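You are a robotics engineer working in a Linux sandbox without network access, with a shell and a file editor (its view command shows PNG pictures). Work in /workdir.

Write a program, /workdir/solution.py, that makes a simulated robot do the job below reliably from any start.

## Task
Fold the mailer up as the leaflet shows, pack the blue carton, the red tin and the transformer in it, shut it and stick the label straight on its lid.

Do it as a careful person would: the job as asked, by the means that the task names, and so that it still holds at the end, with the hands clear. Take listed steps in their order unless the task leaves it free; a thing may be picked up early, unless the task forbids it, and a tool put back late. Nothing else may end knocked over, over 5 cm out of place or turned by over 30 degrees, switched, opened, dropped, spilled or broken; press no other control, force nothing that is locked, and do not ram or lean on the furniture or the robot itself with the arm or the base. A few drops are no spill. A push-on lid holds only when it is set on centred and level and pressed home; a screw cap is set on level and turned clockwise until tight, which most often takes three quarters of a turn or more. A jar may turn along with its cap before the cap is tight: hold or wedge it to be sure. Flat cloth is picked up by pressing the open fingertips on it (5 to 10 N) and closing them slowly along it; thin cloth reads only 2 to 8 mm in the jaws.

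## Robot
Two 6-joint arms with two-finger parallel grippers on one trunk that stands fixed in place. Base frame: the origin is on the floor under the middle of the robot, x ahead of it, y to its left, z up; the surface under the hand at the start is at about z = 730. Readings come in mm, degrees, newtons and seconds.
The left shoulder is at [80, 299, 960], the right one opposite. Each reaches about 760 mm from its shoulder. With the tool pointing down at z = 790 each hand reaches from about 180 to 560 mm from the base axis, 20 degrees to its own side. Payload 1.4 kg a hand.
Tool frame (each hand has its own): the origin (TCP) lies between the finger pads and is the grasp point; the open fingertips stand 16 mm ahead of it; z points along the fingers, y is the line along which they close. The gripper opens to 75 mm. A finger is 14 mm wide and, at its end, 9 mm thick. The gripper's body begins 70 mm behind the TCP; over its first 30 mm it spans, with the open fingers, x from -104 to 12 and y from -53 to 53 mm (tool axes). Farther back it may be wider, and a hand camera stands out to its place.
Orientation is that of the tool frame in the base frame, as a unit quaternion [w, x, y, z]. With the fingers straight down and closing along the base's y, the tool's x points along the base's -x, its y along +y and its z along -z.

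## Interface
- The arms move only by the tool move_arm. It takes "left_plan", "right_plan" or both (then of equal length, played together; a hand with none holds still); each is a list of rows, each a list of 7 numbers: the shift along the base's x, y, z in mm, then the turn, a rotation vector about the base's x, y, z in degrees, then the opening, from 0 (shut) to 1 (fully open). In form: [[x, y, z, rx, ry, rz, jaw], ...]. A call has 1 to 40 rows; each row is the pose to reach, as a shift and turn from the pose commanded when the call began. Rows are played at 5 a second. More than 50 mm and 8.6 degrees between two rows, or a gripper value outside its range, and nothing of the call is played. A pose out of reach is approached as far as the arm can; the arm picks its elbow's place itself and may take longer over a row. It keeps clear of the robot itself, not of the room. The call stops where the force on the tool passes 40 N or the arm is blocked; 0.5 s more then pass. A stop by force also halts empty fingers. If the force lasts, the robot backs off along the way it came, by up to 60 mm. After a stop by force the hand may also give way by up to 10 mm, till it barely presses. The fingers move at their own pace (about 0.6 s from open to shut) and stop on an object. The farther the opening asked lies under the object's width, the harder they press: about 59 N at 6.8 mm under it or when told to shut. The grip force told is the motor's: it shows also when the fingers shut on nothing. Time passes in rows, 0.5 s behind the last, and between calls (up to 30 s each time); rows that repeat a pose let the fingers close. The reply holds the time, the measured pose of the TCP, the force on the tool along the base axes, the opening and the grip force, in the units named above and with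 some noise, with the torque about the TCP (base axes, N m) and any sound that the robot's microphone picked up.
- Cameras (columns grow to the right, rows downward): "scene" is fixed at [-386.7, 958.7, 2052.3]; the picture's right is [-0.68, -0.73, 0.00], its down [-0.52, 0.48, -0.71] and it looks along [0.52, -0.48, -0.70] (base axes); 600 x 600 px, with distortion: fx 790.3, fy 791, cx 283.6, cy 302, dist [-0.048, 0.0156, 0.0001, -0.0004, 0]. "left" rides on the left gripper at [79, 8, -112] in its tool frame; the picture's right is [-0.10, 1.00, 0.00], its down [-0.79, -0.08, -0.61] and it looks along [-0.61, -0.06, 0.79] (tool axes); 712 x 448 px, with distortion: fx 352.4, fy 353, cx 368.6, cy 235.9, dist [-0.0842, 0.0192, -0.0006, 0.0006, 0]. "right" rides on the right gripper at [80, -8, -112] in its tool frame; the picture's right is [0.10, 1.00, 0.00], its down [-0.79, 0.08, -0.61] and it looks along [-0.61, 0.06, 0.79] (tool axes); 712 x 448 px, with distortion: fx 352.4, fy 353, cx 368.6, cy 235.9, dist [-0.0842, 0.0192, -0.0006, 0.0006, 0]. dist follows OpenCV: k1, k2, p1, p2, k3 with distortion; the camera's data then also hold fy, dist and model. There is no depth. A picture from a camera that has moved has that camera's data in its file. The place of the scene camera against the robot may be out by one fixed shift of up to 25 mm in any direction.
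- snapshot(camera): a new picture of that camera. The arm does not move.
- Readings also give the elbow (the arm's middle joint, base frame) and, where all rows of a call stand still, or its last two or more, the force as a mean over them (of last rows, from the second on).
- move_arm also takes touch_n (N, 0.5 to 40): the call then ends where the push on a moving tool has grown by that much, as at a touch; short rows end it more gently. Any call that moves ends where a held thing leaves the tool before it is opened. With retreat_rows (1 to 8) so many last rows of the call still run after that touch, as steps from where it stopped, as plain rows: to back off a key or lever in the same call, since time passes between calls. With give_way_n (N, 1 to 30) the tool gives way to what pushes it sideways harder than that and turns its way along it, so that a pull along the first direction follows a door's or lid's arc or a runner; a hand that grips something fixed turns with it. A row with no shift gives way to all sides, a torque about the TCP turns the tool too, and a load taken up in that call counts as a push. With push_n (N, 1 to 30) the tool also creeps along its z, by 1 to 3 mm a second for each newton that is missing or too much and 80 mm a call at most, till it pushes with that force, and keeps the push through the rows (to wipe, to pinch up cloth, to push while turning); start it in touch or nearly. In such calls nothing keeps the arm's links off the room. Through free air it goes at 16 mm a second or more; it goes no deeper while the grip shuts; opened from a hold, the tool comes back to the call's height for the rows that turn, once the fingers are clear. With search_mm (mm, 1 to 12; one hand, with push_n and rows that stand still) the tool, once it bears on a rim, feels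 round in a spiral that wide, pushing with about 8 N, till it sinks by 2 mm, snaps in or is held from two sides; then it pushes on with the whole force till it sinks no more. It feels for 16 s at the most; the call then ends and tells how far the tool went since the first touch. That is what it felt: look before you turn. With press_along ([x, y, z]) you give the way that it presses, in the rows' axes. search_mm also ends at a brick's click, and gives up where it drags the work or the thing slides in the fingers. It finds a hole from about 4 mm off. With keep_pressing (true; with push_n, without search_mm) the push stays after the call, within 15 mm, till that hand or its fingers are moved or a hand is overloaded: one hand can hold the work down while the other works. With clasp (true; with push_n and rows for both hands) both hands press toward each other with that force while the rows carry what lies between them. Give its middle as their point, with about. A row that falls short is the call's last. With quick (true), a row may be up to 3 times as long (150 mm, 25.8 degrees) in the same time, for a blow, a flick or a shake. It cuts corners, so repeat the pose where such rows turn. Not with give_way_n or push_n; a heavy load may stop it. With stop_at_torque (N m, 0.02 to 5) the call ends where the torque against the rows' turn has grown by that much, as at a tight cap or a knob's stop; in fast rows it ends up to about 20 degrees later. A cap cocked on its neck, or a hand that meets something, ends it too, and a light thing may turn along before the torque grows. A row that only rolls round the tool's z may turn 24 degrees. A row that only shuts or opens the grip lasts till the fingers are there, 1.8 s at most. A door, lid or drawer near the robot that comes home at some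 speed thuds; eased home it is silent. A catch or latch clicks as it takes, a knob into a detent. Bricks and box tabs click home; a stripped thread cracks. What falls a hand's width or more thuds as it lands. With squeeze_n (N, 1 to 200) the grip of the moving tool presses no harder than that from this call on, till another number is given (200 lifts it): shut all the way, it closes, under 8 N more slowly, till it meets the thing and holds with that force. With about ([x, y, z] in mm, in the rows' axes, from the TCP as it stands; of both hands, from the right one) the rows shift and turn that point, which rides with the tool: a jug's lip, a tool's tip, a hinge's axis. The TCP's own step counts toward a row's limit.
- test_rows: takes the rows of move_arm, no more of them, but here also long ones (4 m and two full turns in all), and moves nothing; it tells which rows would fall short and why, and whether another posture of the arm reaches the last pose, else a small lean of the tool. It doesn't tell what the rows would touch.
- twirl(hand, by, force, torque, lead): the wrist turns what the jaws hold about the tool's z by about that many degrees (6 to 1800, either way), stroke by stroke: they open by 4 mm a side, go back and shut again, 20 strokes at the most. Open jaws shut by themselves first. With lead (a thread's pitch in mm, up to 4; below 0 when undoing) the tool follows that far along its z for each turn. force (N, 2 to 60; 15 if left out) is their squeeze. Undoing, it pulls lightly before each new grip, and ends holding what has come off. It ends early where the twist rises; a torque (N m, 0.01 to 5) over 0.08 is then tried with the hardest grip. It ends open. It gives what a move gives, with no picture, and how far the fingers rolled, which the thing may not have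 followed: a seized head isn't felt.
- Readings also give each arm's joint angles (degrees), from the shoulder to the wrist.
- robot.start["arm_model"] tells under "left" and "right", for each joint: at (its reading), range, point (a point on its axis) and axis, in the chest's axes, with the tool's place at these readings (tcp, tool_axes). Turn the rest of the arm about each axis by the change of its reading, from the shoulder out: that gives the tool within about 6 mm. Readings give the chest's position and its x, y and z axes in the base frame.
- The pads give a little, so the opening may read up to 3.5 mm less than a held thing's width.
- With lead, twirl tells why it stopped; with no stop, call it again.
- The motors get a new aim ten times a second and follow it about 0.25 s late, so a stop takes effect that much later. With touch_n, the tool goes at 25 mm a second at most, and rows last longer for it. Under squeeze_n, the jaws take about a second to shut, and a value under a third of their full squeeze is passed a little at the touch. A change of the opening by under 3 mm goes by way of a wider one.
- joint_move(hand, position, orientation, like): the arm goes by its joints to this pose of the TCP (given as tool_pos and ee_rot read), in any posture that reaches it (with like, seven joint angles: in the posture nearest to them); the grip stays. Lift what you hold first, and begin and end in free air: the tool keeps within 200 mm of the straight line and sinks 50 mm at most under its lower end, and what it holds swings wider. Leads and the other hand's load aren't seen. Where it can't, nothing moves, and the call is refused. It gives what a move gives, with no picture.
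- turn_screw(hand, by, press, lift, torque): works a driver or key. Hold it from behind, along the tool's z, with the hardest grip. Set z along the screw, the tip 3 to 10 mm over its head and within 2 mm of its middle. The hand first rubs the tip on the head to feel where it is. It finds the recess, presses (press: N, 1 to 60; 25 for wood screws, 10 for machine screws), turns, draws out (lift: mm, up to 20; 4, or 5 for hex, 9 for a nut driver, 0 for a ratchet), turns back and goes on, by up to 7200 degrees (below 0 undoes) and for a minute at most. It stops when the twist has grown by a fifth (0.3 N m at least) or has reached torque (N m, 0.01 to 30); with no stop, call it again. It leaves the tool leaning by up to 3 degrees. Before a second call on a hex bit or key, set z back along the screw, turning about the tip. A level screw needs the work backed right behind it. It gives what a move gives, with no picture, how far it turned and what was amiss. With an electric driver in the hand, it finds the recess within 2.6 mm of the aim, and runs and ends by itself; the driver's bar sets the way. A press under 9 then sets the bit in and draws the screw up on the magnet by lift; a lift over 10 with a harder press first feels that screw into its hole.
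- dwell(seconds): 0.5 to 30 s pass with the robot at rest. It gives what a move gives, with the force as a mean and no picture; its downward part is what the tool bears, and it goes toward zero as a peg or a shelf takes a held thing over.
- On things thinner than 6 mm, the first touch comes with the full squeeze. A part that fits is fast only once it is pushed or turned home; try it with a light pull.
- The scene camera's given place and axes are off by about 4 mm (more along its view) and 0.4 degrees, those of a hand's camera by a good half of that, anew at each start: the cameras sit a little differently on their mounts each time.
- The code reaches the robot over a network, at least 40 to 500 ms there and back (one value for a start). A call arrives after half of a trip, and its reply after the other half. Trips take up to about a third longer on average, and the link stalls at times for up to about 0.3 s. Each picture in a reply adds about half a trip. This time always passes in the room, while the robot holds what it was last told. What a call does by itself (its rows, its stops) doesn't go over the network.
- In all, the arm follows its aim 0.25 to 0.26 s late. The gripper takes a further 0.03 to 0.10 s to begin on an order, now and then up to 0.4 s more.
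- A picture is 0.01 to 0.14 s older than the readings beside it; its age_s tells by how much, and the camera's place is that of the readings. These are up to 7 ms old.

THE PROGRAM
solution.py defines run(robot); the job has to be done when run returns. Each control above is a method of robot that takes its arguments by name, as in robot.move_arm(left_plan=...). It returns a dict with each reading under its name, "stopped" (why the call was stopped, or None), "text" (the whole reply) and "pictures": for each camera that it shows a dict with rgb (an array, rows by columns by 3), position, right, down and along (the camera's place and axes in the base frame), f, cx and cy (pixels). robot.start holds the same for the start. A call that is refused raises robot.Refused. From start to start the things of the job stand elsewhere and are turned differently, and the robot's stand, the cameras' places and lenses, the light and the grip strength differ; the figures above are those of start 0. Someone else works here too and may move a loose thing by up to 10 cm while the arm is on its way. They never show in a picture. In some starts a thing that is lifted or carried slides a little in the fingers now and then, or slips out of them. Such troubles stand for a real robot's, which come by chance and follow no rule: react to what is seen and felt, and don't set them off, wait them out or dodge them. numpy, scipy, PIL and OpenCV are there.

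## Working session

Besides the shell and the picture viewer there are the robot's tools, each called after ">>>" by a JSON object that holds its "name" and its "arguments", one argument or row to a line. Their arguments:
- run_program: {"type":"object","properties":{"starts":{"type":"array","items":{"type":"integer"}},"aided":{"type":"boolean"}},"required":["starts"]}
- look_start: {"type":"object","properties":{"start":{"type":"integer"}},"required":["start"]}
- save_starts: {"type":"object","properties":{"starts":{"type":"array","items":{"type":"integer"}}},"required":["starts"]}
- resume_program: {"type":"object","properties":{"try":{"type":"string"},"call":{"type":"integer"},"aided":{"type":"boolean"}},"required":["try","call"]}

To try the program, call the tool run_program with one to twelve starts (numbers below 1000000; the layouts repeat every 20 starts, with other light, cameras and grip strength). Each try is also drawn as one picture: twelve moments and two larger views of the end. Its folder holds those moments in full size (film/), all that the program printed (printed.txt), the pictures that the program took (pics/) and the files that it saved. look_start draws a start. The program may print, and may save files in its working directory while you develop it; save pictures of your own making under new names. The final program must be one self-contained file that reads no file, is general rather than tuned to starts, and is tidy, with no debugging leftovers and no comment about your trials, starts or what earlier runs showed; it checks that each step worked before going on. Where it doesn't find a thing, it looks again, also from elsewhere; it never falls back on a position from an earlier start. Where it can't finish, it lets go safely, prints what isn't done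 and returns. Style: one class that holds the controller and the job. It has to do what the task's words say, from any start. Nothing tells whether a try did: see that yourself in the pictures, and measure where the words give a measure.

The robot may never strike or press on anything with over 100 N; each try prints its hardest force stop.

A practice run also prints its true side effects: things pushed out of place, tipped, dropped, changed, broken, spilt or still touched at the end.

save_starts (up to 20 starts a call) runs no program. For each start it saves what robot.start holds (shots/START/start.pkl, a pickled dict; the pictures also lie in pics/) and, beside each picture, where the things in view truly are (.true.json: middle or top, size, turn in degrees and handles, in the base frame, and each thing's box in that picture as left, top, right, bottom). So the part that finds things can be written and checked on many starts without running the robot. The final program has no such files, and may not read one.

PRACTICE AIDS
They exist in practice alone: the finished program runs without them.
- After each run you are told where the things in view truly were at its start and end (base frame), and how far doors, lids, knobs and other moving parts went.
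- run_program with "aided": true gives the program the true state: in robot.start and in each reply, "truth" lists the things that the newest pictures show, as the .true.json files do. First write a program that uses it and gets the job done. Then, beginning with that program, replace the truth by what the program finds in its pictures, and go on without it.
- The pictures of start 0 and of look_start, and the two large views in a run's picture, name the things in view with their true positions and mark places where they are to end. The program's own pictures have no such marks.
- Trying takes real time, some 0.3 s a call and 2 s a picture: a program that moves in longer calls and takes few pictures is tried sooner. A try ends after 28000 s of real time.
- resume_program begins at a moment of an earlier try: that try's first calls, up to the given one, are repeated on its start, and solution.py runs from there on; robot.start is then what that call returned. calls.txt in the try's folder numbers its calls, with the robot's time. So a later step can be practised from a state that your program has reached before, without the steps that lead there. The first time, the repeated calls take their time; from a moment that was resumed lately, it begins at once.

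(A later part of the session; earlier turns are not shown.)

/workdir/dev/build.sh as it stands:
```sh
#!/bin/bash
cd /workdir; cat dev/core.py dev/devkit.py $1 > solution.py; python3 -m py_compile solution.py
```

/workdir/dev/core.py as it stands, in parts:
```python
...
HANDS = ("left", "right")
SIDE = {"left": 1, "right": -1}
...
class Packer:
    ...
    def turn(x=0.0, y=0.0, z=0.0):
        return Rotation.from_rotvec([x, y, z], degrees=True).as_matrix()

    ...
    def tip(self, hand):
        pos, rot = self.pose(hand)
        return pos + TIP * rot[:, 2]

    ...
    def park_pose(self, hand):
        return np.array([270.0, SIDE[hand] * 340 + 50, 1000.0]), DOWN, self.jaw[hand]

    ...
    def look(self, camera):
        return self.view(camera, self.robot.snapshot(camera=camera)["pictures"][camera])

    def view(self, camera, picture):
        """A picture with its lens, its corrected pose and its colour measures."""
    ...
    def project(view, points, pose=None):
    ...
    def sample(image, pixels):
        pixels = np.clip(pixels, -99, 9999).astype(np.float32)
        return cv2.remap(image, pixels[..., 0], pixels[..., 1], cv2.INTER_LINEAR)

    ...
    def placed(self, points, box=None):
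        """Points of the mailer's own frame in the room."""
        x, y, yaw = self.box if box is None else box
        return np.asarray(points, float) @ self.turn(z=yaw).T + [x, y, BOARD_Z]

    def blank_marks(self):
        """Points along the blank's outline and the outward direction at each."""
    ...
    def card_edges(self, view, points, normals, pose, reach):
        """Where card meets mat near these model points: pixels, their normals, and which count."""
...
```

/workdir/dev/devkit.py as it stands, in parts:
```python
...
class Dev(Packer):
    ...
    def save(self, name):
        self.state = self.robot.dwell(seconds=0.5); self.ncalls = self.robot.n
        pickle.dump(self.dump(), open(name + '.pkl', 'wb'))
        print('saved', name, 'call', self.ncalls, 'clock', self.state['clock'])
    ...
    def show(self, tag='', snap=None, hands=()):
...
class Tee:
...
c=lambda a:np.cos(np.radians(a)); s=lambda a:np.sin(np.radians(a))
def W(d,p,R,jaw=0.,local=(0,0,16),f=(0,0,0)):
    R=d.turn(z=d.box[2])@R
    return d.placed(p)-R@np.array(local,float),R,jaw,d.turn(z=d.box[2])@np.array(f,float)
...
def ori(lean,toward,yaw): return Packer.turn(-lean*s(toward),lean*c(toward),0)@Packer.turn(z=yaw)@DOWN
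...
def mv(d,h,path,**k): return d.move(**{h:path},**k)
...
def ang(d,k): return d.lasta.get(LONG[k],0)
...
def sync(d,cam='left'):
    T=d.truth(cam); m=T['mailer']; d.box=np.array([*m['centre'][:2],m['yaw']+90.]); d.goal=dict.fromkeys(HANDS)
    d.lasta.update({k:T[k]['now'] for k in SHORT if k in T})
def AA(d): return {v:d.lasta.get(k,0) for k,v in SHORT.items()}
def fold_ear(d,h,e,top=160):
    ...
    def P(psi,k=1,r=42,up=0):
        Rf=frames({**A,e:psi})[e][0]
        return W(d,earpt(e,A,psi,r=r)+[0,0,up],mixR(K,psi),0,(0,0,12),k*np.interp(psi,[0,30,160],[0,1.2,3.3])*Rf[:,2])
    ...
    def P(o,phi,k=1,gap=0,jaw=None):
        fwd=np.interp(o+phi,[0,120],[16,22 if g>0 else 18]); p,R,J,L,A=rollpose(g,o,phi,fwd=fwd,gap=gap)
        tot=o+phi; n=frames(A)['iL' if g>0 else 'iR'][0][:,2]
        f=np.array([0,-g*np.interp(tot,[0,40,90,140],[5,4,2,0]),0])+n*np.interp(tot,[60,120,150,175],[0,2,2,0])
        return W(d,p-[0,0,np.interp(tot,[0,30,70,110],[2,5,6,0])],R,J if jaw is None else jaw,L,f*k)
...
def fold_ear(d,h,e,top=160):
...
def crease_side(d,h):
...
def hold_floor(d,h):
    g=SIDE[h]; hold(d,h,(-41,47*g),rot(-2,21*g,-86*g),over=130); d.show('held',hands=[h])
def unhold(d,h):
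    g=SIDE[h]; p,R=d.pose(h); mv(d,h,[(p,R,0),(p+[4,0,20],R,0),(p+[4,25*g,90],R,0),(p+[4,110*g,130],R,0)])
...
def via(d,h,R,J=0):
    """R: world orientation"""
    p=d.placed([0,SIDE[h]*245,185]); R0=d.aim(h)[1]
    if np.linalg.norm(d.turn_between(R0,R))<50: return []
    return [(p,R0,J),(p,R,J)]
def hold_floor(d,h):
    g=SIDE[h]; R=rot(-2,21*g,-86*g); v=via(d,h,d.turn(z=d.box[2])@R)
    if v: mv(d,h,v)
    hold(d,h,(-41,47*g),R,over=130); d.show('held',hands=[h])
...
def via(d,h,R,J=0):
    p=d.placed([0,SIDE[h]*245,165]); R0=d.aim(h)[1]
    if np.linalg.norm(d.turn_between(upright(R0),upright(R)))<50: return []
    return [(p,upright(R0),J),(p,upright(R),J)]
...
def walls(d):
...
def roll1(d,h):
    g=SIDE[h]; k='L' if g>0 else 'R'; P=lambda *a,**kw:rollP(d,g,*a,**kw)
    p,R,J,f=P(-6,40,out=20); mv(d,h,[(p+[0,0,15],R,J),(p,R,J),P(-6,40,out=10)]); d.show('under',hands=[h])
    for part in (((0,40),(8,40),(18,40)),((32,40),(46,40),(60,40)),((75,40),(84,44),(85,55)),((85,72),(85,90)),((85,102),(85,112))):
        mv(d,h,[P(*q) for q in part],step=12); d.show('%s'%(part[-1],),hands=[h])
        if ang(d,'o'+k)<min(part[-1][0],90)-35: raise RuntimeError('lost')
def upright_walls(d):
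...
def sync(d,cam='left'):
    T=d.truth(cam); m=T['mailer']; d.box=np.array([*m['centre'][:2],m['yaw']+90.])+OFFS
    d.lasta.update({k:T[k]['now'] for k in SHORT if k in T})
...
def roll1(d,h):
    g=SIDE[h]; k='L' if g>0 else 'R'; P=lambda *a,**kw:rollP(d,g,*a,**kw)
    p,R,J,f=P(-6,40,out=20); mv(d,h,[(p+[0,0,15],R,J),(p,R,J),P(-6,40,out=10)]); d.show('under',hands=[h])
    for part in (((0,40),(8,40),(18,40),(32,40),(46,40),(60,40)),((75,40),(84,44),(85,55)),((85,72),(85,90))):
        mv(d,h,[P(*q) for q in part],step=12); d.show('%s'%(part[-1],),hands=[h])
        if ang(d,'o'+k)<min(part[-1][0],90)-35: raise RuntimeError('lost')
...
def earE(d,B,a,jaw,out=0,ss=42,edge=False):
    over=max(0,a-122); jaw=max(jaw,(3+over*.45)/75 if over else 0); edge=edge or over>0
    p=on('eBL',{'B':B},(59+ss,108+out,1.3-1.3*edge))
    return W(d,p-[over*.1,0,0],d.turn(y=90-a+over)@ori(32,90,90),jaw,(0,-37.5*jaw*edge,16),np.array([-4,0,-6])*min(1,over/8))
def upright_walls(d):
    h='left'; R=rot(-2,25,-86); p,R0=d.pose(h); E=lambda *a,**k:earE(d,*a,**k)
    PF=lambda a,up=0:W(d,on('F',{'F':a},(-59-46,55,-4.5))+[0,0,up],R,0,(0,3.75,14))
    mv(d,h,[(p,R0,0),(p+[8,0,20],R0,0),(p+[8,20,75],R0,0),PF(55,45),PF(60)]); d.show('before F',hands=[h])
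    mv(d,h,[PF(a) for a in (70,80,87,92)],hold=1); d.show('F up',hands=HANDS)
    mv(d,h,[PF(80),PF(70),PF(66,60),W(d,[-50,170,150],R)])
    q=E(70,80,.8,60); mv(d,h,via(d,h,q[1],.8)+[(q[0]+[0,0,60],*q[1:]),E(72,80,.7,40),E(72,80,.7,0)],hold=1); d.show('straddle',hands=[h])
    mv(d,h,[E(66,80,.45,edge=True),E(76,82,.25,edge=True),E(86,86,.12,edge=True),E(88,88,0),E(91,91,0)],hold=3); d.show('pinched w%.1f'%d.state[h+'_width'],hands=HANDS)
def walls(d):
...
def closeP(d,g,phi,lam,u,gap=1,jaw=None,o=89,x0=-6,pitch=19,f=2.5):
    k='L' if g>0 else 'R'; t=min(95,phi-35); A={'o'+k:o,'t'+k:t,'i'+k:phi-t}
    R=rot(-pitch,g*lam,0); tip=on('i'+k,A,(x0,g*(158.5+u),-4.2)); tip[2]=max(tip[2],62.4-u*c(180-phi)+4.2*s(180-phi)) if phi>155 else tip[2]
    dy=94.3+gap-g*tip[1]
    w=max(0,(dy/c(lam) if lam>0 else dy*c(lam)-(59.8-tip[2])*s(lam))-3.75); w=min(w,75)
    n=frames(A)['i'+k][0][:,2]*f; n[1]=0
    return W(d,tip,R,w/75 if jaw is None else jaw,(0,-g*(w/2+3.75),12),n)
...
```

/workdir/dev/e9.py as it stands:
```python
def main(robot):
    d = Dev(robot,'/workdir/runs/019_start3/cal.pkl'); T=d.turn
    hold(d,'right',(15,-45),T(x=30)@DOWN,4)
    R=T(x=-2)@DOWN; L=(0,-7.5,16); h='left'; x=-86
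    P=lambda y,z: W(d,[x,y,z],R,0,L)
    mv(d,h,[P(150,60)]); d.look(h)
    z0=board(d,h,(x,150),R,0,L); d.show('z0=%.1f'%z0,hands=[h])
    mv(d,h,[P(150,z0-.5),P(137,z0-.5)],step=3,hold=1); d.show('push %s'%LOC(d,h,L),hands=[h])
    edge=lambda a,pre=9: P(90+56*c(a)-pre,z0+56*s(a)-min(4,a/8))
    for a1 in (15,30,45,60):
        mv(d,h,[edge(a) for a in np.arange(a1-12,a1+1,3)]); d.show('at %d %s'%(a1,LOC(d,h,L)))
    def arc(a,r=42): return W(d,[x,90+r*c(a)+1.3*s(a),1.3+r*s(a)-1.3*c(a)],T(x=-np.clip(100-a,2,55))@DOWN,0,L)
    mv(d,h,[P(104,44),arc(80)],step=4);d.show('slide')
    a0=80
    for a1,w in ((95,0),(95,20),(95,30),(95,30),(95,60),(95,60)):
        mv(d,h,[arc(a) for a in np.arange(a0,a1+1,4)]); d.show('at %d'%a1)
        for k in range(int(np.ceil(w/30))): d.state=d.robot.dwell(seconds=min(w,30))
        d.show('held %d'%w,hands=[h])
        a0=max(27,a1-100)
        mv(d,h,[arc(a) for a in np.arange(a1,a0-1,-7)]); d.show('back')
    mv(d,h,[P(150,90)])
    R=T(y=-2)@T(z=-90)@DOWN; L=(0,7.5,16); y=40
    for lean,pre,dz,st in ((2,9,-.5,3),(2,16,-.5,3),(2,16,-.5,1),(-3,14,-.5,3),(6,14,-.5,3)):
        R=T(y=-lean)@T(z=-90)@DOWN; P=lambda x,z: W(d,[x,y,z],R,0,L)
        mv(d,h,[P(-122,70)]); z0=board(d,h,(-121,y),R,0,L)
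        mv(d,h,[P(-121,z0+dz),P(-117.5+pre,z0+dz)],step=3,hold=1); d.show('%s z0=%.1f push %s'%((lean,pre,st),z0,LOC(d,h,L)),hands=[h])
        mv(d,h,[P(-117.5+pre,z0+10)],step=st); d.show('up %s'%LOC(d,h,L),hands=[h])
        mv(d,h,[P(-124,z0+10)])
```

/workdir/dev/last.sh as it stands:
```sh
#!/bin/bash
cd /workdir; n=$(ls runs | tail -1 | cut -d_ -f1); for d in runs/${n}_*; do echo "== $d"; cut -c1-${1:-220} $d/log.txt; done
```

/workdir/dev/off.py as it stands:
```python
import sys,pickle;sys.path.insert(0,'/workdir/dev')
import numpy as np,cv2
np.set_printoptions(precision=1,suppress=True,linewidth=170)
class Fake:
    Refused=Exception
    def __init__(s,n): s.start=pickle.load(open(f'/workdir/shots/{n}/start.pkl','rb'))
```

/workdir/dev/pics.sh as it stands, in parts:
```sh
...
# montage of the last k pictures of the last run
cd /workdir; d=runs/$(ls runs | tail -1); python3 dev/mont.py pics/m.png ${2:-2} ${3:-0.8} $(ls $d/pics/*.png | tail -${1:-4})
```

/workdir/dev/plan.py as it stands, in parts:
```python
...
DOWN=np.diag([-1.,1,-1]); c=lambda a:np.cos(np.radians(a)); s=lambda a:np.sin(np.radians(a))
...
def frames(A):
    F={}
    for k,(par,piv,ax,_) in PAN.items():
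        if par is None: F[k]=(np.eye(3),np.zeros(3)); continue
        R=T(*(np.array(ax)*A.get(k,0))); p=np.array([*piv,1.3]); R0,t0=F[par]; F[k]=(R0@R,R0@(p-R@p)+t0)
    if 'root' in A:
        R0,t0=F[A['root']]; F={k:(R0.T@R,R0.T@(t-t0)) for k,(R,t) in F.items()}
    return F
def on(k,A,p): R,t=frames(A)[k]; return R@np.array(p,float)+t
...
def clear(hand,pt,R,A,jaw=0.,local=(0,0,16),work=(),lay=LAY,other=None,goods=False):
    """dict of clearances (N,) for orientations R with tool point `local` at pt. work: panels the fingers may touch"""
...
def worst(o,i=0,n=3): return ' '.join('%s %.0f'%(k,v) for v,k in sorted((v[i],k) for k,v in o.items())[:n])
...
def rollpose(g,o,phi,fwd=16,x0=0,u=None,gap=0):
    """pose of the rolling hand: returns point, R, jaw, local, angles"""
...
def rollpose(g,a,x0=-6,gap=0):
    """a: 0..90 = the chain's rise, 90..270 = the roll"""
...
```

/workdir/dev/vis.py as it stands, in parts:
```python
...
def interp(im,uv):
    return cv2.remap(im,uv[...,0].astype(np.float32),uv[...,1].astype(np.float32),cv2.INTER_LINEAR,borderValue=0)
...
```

```bash
cd /workdir; cat > /tmp/r.py <<'E'
import sys;sys.path.insert(0,'/workdir/dev')
from off import *
from core import *
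import json,glob
p=Packer(Fake(3)); cal=pickle.load(open('runs/019_start3/cal.pkl','rb')); p.box=cal['box']
def load(f):
    j=json.load(open(f[:-4]+'.json')); j['rgb']=cv2.imread(f)[...,::-1]; return p.view('scene',j)
out=[]
for f in ['015_left','017_left','020_left','036_right','038_right','041_right']:
    v=load('runs/019_start3/pics/%s.png'%f)
    marks,normals=p.blank_marks(); points,normals=p.placed(marks),normals@p.turn(z=p.box[2]).T
    pos,rot=v['pos'],v['rot']
    for reach in (30,20,12,6,3):
        found,across,good=p.card_edges(v,points,normals,(pos,rot),reach)
        def misfit(x):
            px=p.project(v,points[good],(pos+x[:3],p.turn(*x[3:])@rot)); return np.r_[np.sum((px-found[good])*across[good],1),x*.01]
        fit=least_squares(misfit,np.zeros(6),loss='cauchy',f_scale=max(.5,reach/5)); pos,rot=pos+fit.x[:3],p.turn(*fit.x[3:])@rot
    g=1 if 'left' in f else -1
    xs=np.arange(-70,70,.2); ys=np.arange(72,104,.2)
    X,Y=np.meshgrid(xs,ys); im=p.sample(v['rgb'],p.project(v,p.placed(np.stack([X,g*Y,0*X+2.6],-1)),(pos,rot))).astype(np.uint8)
    im=np.ascontiguousarray(im[...,::-1])
    for y in(80,85,90,93): cv2.line(im,(330,int((y-72)*5)),(370,int((y-72)*5)),(255,255,255),1); cv2.putText(im,str(y),(372,int((y-72)*5)+4),0,.35,(255,255,255))
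    for x in(-41,-21,21,41): cv2.line(im,(int((x+70)*5),0),(int((x+70)*5),30),(255,255,255),1)
    out.append(im)
cv2.imwrite('pics/m.png',np.vstack([np.hstack(out[i:i+2]) for i in(0,2,4)]))
E
python3 /tmp/r.py
```

```text
(no output)
```

View /workdir/pics/m.png

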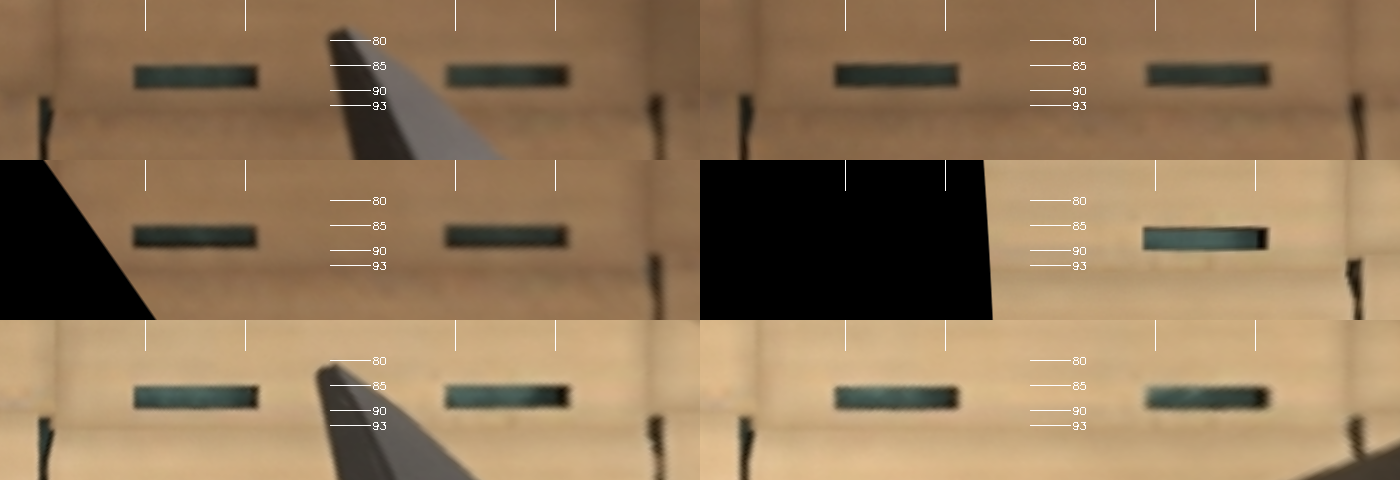

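```bash
cd /workdir; cat > /tmp/p.py <<'E'
import sys;sys.path.insert(0,'/workdir/dev')
from plan import *
A=dict(F=86,B=85,eFR=90,eBR=90,oR=90,tR=90,iR=90)
for xy in ((-41,-47),(-35,-30),(-30,-10),(-25,0),(0,-30)):
  for r in ((-2,-21,86),(-2,-10,86),(-8,-15,86),(-18,0,0),(-18,-20,0),(-18,-20,20)):
    o=clear('right',(*xy,3),rot(*r),A,work={'floor':0}); print(xy,r,worst(o,0,4))
E
python3 /tmp/p.py
```

```text
(-41, -47) (-2, -21, 86) F 7 floor 13 iR 14 tR 15
(-41, -47) (-2, -10, 86) F 7 floor 14 boardf 24 joint 26
(-41, -47) (-8, -15, 86) F 1 floor 13 tR 21 iR 21
(-41, -47) (-18, 0, 0) shelf -32 F 4 floor 13 iR 20
(-41, -47) (-18, -20, 0) shelf -29 iR -1 tR 0 F 2
(-41, -47) (-18, -20, 20) shelf -21 F 0 iR 2 tR 3
(-35, -30) (-2, -21, 86) F 11 floor 13 tR 22 iR 23
(-35, -30) (-2, -10, 86) joint 4 F 13 floor 14 boardf 24
(-35, -30) (-8, -15, 86) F 6 floor 13 boardf 23 tR 30
(-35, -30) (-18, 0, 0) shelf -26 F 9 floor 13 tR 22
(-35, -30) (-18, -20, 0) shelf -23 tR 2 F 2 oR 2
(-35, -30) (-18, -20, 20) shelf -15 F 6 tR 6 oR 7
(-30, -10) (-2, -21, 86) floor 13 F 16 boardf 23 flap 24
(-30, -10) (-2, -10, 86) joint -32 floor 14 F 17 flap 24
(-30, -10) (-8, -15, 86) F 9 floor 13 joint 22 boardf 23
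(-30, -10) (-18, 0, 0) shelf -21 joint -4 F 13 floor 13
(-30, -10) (-18, -20, 0) shelf -18 tR -0 iR 1 F 2
(-30, -10) (-18, -20, 20) shelf -10 tR 5 iR 6 oR 7
(-25, 0) (-2, -21, 86) floor 13 F 18 flap 19 joint 19
(-25, 0) (-2, -10, 86) joint -32 floor 14 flap 19 F 21
(-25, 0) (-8, -15, 86) joint 8 floor 13 F 14 boardf 23
(-25, 0) (-18, 0, 0) joint -32 shelf -16 floor 13 F 18
(-25, 0) (-18, -20, 0) shelf -13 iR 5 F 5 tR 5
(-25, 0) (-18, -20, 20) shelf -5 lid 8 tR 9 iR 9
(0, -30) (-2, -21, 86) flap -11 lid 9 floor 13 wR 17
(0, -30) (-2, -10, 86) joint -32 flap -10 lid 2 floor 14
(0, -30) (-8, -15, 86) flap 12 floor 13 F 17 joint 23
(0, -30) (-18, 0, 0) lid -4 wR -2 joint 0 flap 2
(0, -30) (-18, -20, 0) wR -11 lid -9 flap -1 tR 2
(0, -30) (-18, -20, 20) lid -14 wR -2 flap 5 tR 6
```

```bash
cd /workdir; cat >> dev/devkit.py <<'E'
def roll2(d,h):
    g=SIDE[h]; P=lambda *a,**k:closeP(d,g,*a,**k)
    for part in (((102,27,42),(112,22,43),(124,12,45),(135,3,47),(146,-5,49),(156,-10,50)),((164,-10,50),(171,-10,50))):
        mv(d,h,[P(*q) for q in part],step=12); d.show('%s w%.1f g%.0f'%(part[-1],d.state[h+'_width'],d.state[h+'_grasp_force']),hands=[h])
    p,R,J,f=P(181,-9,50,gap=0,f=0)
    mv(d,h,[P(177,-10,50,gap=-1),(p,R,J-.03),(p,R,0)],hold=5,squeeze_n=30); d.show('squeezed w%.1f g%.0f'%(d.state[h+'_width'],d.state[h+'_grasp_force']),hands=[h])
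    w=d.state[h+'_width']/75
    mv(d,h,[(p-[0,0,k],R,w+j) for k,j in((1,-.02),(2,0),(3,.02),(4,.04),(5,.08),(5,.16))],hold=2,squeeze_n=200); d.show('open',hands=[h])
    mv(d,h,[(p-90*R[:,2],R,w+.16)],hold=10); d.look(h); d.show('off')
E
cat > dev/e20.py <<'E'
def main(robot):
    d = Dev(robot,'/workdir/runs/038_start9/s57.pkl')
    walls(d); print(d.box); sync(d); print(d.box,AA(d))
    hold_floor(d,'left')
    for e in ('eBR','eFR'): fold_ear(d,'right',e,155)
    crease_side(d,'right'); roll1(d,'right'); upright_walls(d); roll2(d,'right')
    E=lambda *a,**k:earE(d,*a,**k)
    mv(d,'left',[E(88,88,.15),E(87,87,.3),E(87,87,.4),E(87,87,.4,70)]); d.show('released'); sync(d,'right'); print(d.box,AA(d))
    if ang(d,'oR')<85: return
    hold_floor(d,'right')
    for e in ('eBL','eFL'): fold_ear(d,'left',e,155)
    crease_side(d,'left'); roll1(d,'left'); roll2(d,'left'); d.look('scene')
E
dev/build.sh dev/e20.py
```

```text
(no output)
```

>>> {"name": "resume_program", "arguments": {
  "try": "038_start9",
  "call": 57,
  "aided": true
}}

```text
start 9: the program ran to its end; ended at 321 s after 90 calls; force stops 0; side effects: spares box is still touched; spares box left side is still touched; spares box left inner is still touched; picture: runs/070_start9/film.png
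truly, at the start (base frame, mm): mailer middle [324.0, 65.0, 742.0], turned -90.0 degrees; blue carton middle [545.0, 303.0, 752.0], turned 91.0 degrees; mailer inside top [328.0, 65.0, 744.0], turned -90.0 degrees; red tin middle [370.0, 329.0, 751.0], turned -144.0 degrees; transformer middle [545.0, 369.0, 752.0], turned 177.0 degrees; label middle [492.0, -210.0, 816.0], turned -90.0 degrees; mailer right front ear middle [237.0, -51.0, 742.0], turned to -0.0 degrees (shut 90.0, open 0.0); mailer right outer wall middle [324.0, -58.0, 742.0], turned to 0.0 degrees (shut 90.0, open 0.0); mailer right wall top middle [324.0, -90.0, 742.0], turned to -0.0 degrees (shut 90.0, open 0.0); mailer right inner wall middle [324.0, -122.0, 742.0], turned to -0.0 degrees (shut 90.0, open 0.0); mailer left inner wall middle [324.0, 252.0, 742.0], turned to -0.0 degrees (shut 90.0, open 0.0); mailer front wall middle [236.0, 65.0, 742.0], turned to 0.0 degrees (shut 90.0, open 0.0); mailer left wall top middle [324.0, 220.0, 742.0], turned to -0.0 degrees (shut 90.0, open 0.0); mailer right back ear middle [411.0, -51.0, 742.0], turned to 0.0 degrees (shut 90.0, open 0.0); mailer left outer wall middle [324.0, 187.0, 742.0], turned to 0.0 degrees (shut 90.0, open 0.0); packing board middle [394.0, 65.0, 735.0], turned -90.0 degrees
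truly, at the end (base frame, mm): mailer middle [337.0, 60.0, 742.0], turned -86.0 degrees; blue carton middle [545.0, 303.0, 752.0], turned 91.0 degrees; mailer inside top [341.0, 60.0, 744.0], turned -86.0 degrees; red tin middle [370.0, 329.0, 751.0], turned -144.0 degrees; transformer middle [545.0, 369.0, 752.0], turned 177.0 degrees; label middle [492.0, -210.0, 816.0], turned -90.0 degrees; mailer left inner wall middle [332.0, 128.0, 779.0], turned to 48.5 degrees (shut 90.0, open 0.0); mailer left outer wall middle [331.0, 153.0, 772.0], turned to 89.3 degrees (shut 90.0, open 0.0); mailer left wall top middle [331.0, 150.0, 800.0], turned to 90.7 degrees (shut 90.0, open 0.0); mailer left front ear middle [295.0, 148.0, 773.0], turned to 89.4 degrees (shut 90.0, open 0.0); mailer right front ear middle [307.0, -32.0, 773.0], turned to 89.5 degrees (shut 90.0, open 0.0); mailer left back ear middle [367.0, 152.0, 773.0], turned to 89.4 degrees (shut 90.0, open 0.0); mailer right inner wall middle [342.0, -26.0, 774.0], turned to 102.5 degrees (shut 90.0, open 0.0); mailer front wall middle [275.0, 56.0, 771.0], turned to 84.5 degrees (shut 90.0, open 0.0); mailer right outer wall middle [343.0, -33.0, 772.0], turned to 89.6 degrees (shut 90.0, open 0.0); mailer right wall top middle [342.0, -30.0, 801.0], turned to 76.6 degrees (shut 90.0, open 0.0)
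truly, parts that move: mailer right front ear turns from 90 (shut) to 0 (open) degrees: -0 at the start, -17.2 to 162.1 on the way, 89.5 at the end; mailer right outer wall turns from 90 (shut) to 0 (open) degrees: 0 at the start, 0 to 90.5 on the way, 89.6 at the end; mailer right wall top turns from 90 (shut) to 0 (open) degrees: -0 at the start, -0 to 93.8 on the way, 76.6 at the end; mailer right inner wall turns from 90 (shut) to 0 (open) degrees: -0 at the start, -0 to 111.3 on the way, 102.5 at the end; mailer left inner wall turns from 90 (shut) to 0 (open) degrees: -0 at the start, -0 to 48.5 on the way, 48.5 at the end; mailer front wall turns from 90 (shut) to 0 (open) degrees: 0 at the start, 0 to 144.1 on the way, 84.5 at the end; mailer left wall top turns from 90 (shut) to 0 (open) degrees: -0 at the start, -0 to 90.7 on the way, 90.7 at the end; mailer right back ear turns from 90 (shut) to 0 (open) degrees: 0 at the start, -0.6 to 158.8 on the way, 89.6 at the end
```

```bash
cd /workdir; dev/last.sh 270 | tail -n +40
```

```text
before F #104 iR=34.1 l err[ 0.5 -1.2 -1.5] F[-0.8  0.6  1.7]
F up #105 F=88.3 l err[ 2.9 -0.4  0. ] F[-2.7 -0.4 -0.7] r err[ 2.1 -2.9 -1.5] F[-0.8 -0.7  4.6]
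straddle #107 F=87.2 eFR=89.7 eBR=98.2 iR=35.8 l err[ 0.5 -0.2  1.4] F[ 2.   0.  -0.5]
pinched w1.6 #108 M(327,63,743) y2 t0 wR=-2.5 eBR=89.5 oR=89.7 tR=52.6 l err[ 1.5 -0.5  0.8] F[1.9 0.  0.4] r err[ 1.3 -2.1 -0.5] F[-0.3 -0.5  4.1]
   ! #109 stopped in row 10 (right hand): the held thing left the tool
(156, -10, 50) w37.4 g3 #110 M(337,60,742) y9 t0 F=86.1 eBL=-6.2 tR=93.3 iR=66.3 r err[-0.3  7.4 -2.6] F[-3.1 -6.3  4. ]
   ! #111 stopped in row 2 (right hand): the held thing left the tool
(171, -10, 50) w24.4 g7 #112 M(339,61,743) y9 t0 eFR=90.6 eBR=90.7 oR=90.4 tR=68.7 iR=108 r err[ 0.2  8.9 -3.7] F[-2.2 -3.2 11.5]
squeezed w19.3 g26 #113 M(340,61,743) y8 t0 eBR=90 iR=111 r err[ 0.8  6.6 -5. ] F[-1.8 -3.3 14.1]
open #114 M(344,63,742) y7 t0 eFR=89.5 eBL=-4.3 oR=89.7 tR=75.4 iR=104 r err[ 3.3  7.7 -2.4] F[-3.3 -3.5 10.6]
off #116 M(336,60,746) y4 t2 F=85.2 wR=39.5 eBL=-2.9 oL=0.8
released #117 M(336,60,742) y4 t0 eBL=-1.2
[341.6  59.3   4. ] {'F': 85.2, 'B': 68.9, 'lid': 0.4, 'flap': 0, 'wL': 0.7, 'wR': 39.5, 'eFL': -5.1, 'eFR': 89.5, 'eBL': -1.2, 'eBR': 90.0, 'oL': 0.8, 'tL': 0.7, 'iL': -0.0, 'oR': 89.7, 'tR': 75.7, 'iR': 103.4}
  hold [-40.8 -48.1   0.6] [0.4, 0.2, 21.6]
held #120  r err[-0.2  1.1  0.1] F[ 0.4  0.2 21.6]
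at #121  l err[-0.2  2.3 -2.1] F[1.9 3.8 3.1]
eBL 45 #122 eBL=38.2 l err[-0.8 -0.4  2.5] F[ 2.3  1.7 -2.4]
eBL 90 #123 eBL=97 l err[0.8 1.2 0.2] F[ 2.9  1.9 -1.5]
eBL 155 #124 B=83.2 eBL=169 tR=76.6 iR=102 l err[ 1.4 -0.3  0.4] F[-3.5  3.   3.4]
rel #126 wL=-1.3 eBL=87.4 l err[-0.9 -0.4  3.7] F[ 0.4 -1.2 -1.5]
at #127  l err[ 3.3  2.4 -2. ] F[-0.7 -0.1  1.8]
eFL 45 #128 eFL=47.5 l err[3.1 1.1 0. ] F[-2.4  1.1  1.3]
eFL 90 #129 eFL=97.4 eBL=91 l err[ 0.9  2.2 -1.9] F[-1.1  0.8  0.4]
eFL 155 #130 M(337,60,742) y4 t0 eFL=160 eBL=87.4 l err[ 2.7  0.7 -0.5] F[1.7 0.4 1.1]
rel #132 F=84.5 eFL=82.7 l err[1.  1.9 1.3] F[-0.6 -0.1 -1.6]
first #139 oL=7.8 tL=6.8 iL=6.2 l err[-0.2  3.   0. ] F[-0.4  4.1 -1.4]
down #140 tL=0.9 iL=1
second #141 tL=46.7 iL=15 l err[-0.   0.3  0.1] F[-1.5  2.5  0. ]
back #142 tL=21.6 iL=2.8 l err[ 0.7  0.6 -0.5] F[-0.5 -1.   1.3]
under #143 oL=0.7 l err[ 0.9  0.1 -0.7] F[-0.3  1.4 -0.8]
(60, 40) #144 oL=52.3 tL=46.1 iL=11.8 l err[ 0.7  2.4 -0.9] F[ 1.7  1.5 -0.4]
(85, 55) #145 eFL=88.2 oL=81.7 tL=49.5 l err[ 1.8  0.3 -0.1] F[-0.6 -0.1  3.3]
(85, 90) #146 eFL=89.1 eBL=89.1 oL=87.5 tL=75.1 iL=12.7 l err[ 2.   1.5 -0.5] F[-0.3 -0.7  3. ]
   ! #147 left SHORT: row 8 (row 8: the arm would meet the other arm; short by 2.0 mm and 3.0 degrees) | the left forearm leant on something, up to 5 N
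ABORT #147 oL=89.3 tL=90.7 iL=48.4 l err[-4.3 10.  -7.8] F[-1.   3.6  0.6] r err[-0.7  0.8  0.1] F[ 0.1 -2.4 23.2]
0, in main
    crease_side(d,'left'); roll1(d,'left'); roll2(d,'left'); d.look('scene')
  File "solution.py", line 973, in roll2
    mv(d,h,[P(*q) for q in part],step=12); d.show('%s w%.1f g%.0f'%(part[-1],d.state[h+'_width'],d.state[h+'_grasp_force']),hands=[h])
  File "solution.py", line 542, in mv
    def mv(d,h,path,**k): return d.move(**{h:path},**k)
  File "solution.py", line 173, in move
    if not self.play(rows[:40], **options):
  File "solution.py", line 621, in play2
    ok=_play(self,rows,**o)
  File "solution.py", line 499, in play
    if not ok and getattr(self,'strict',True) and 'touch_n' not in o: self.show('ABORT', hands=HANDS); raise RuntimeError('stop')
RuntimeError: stop

real 265 s
```

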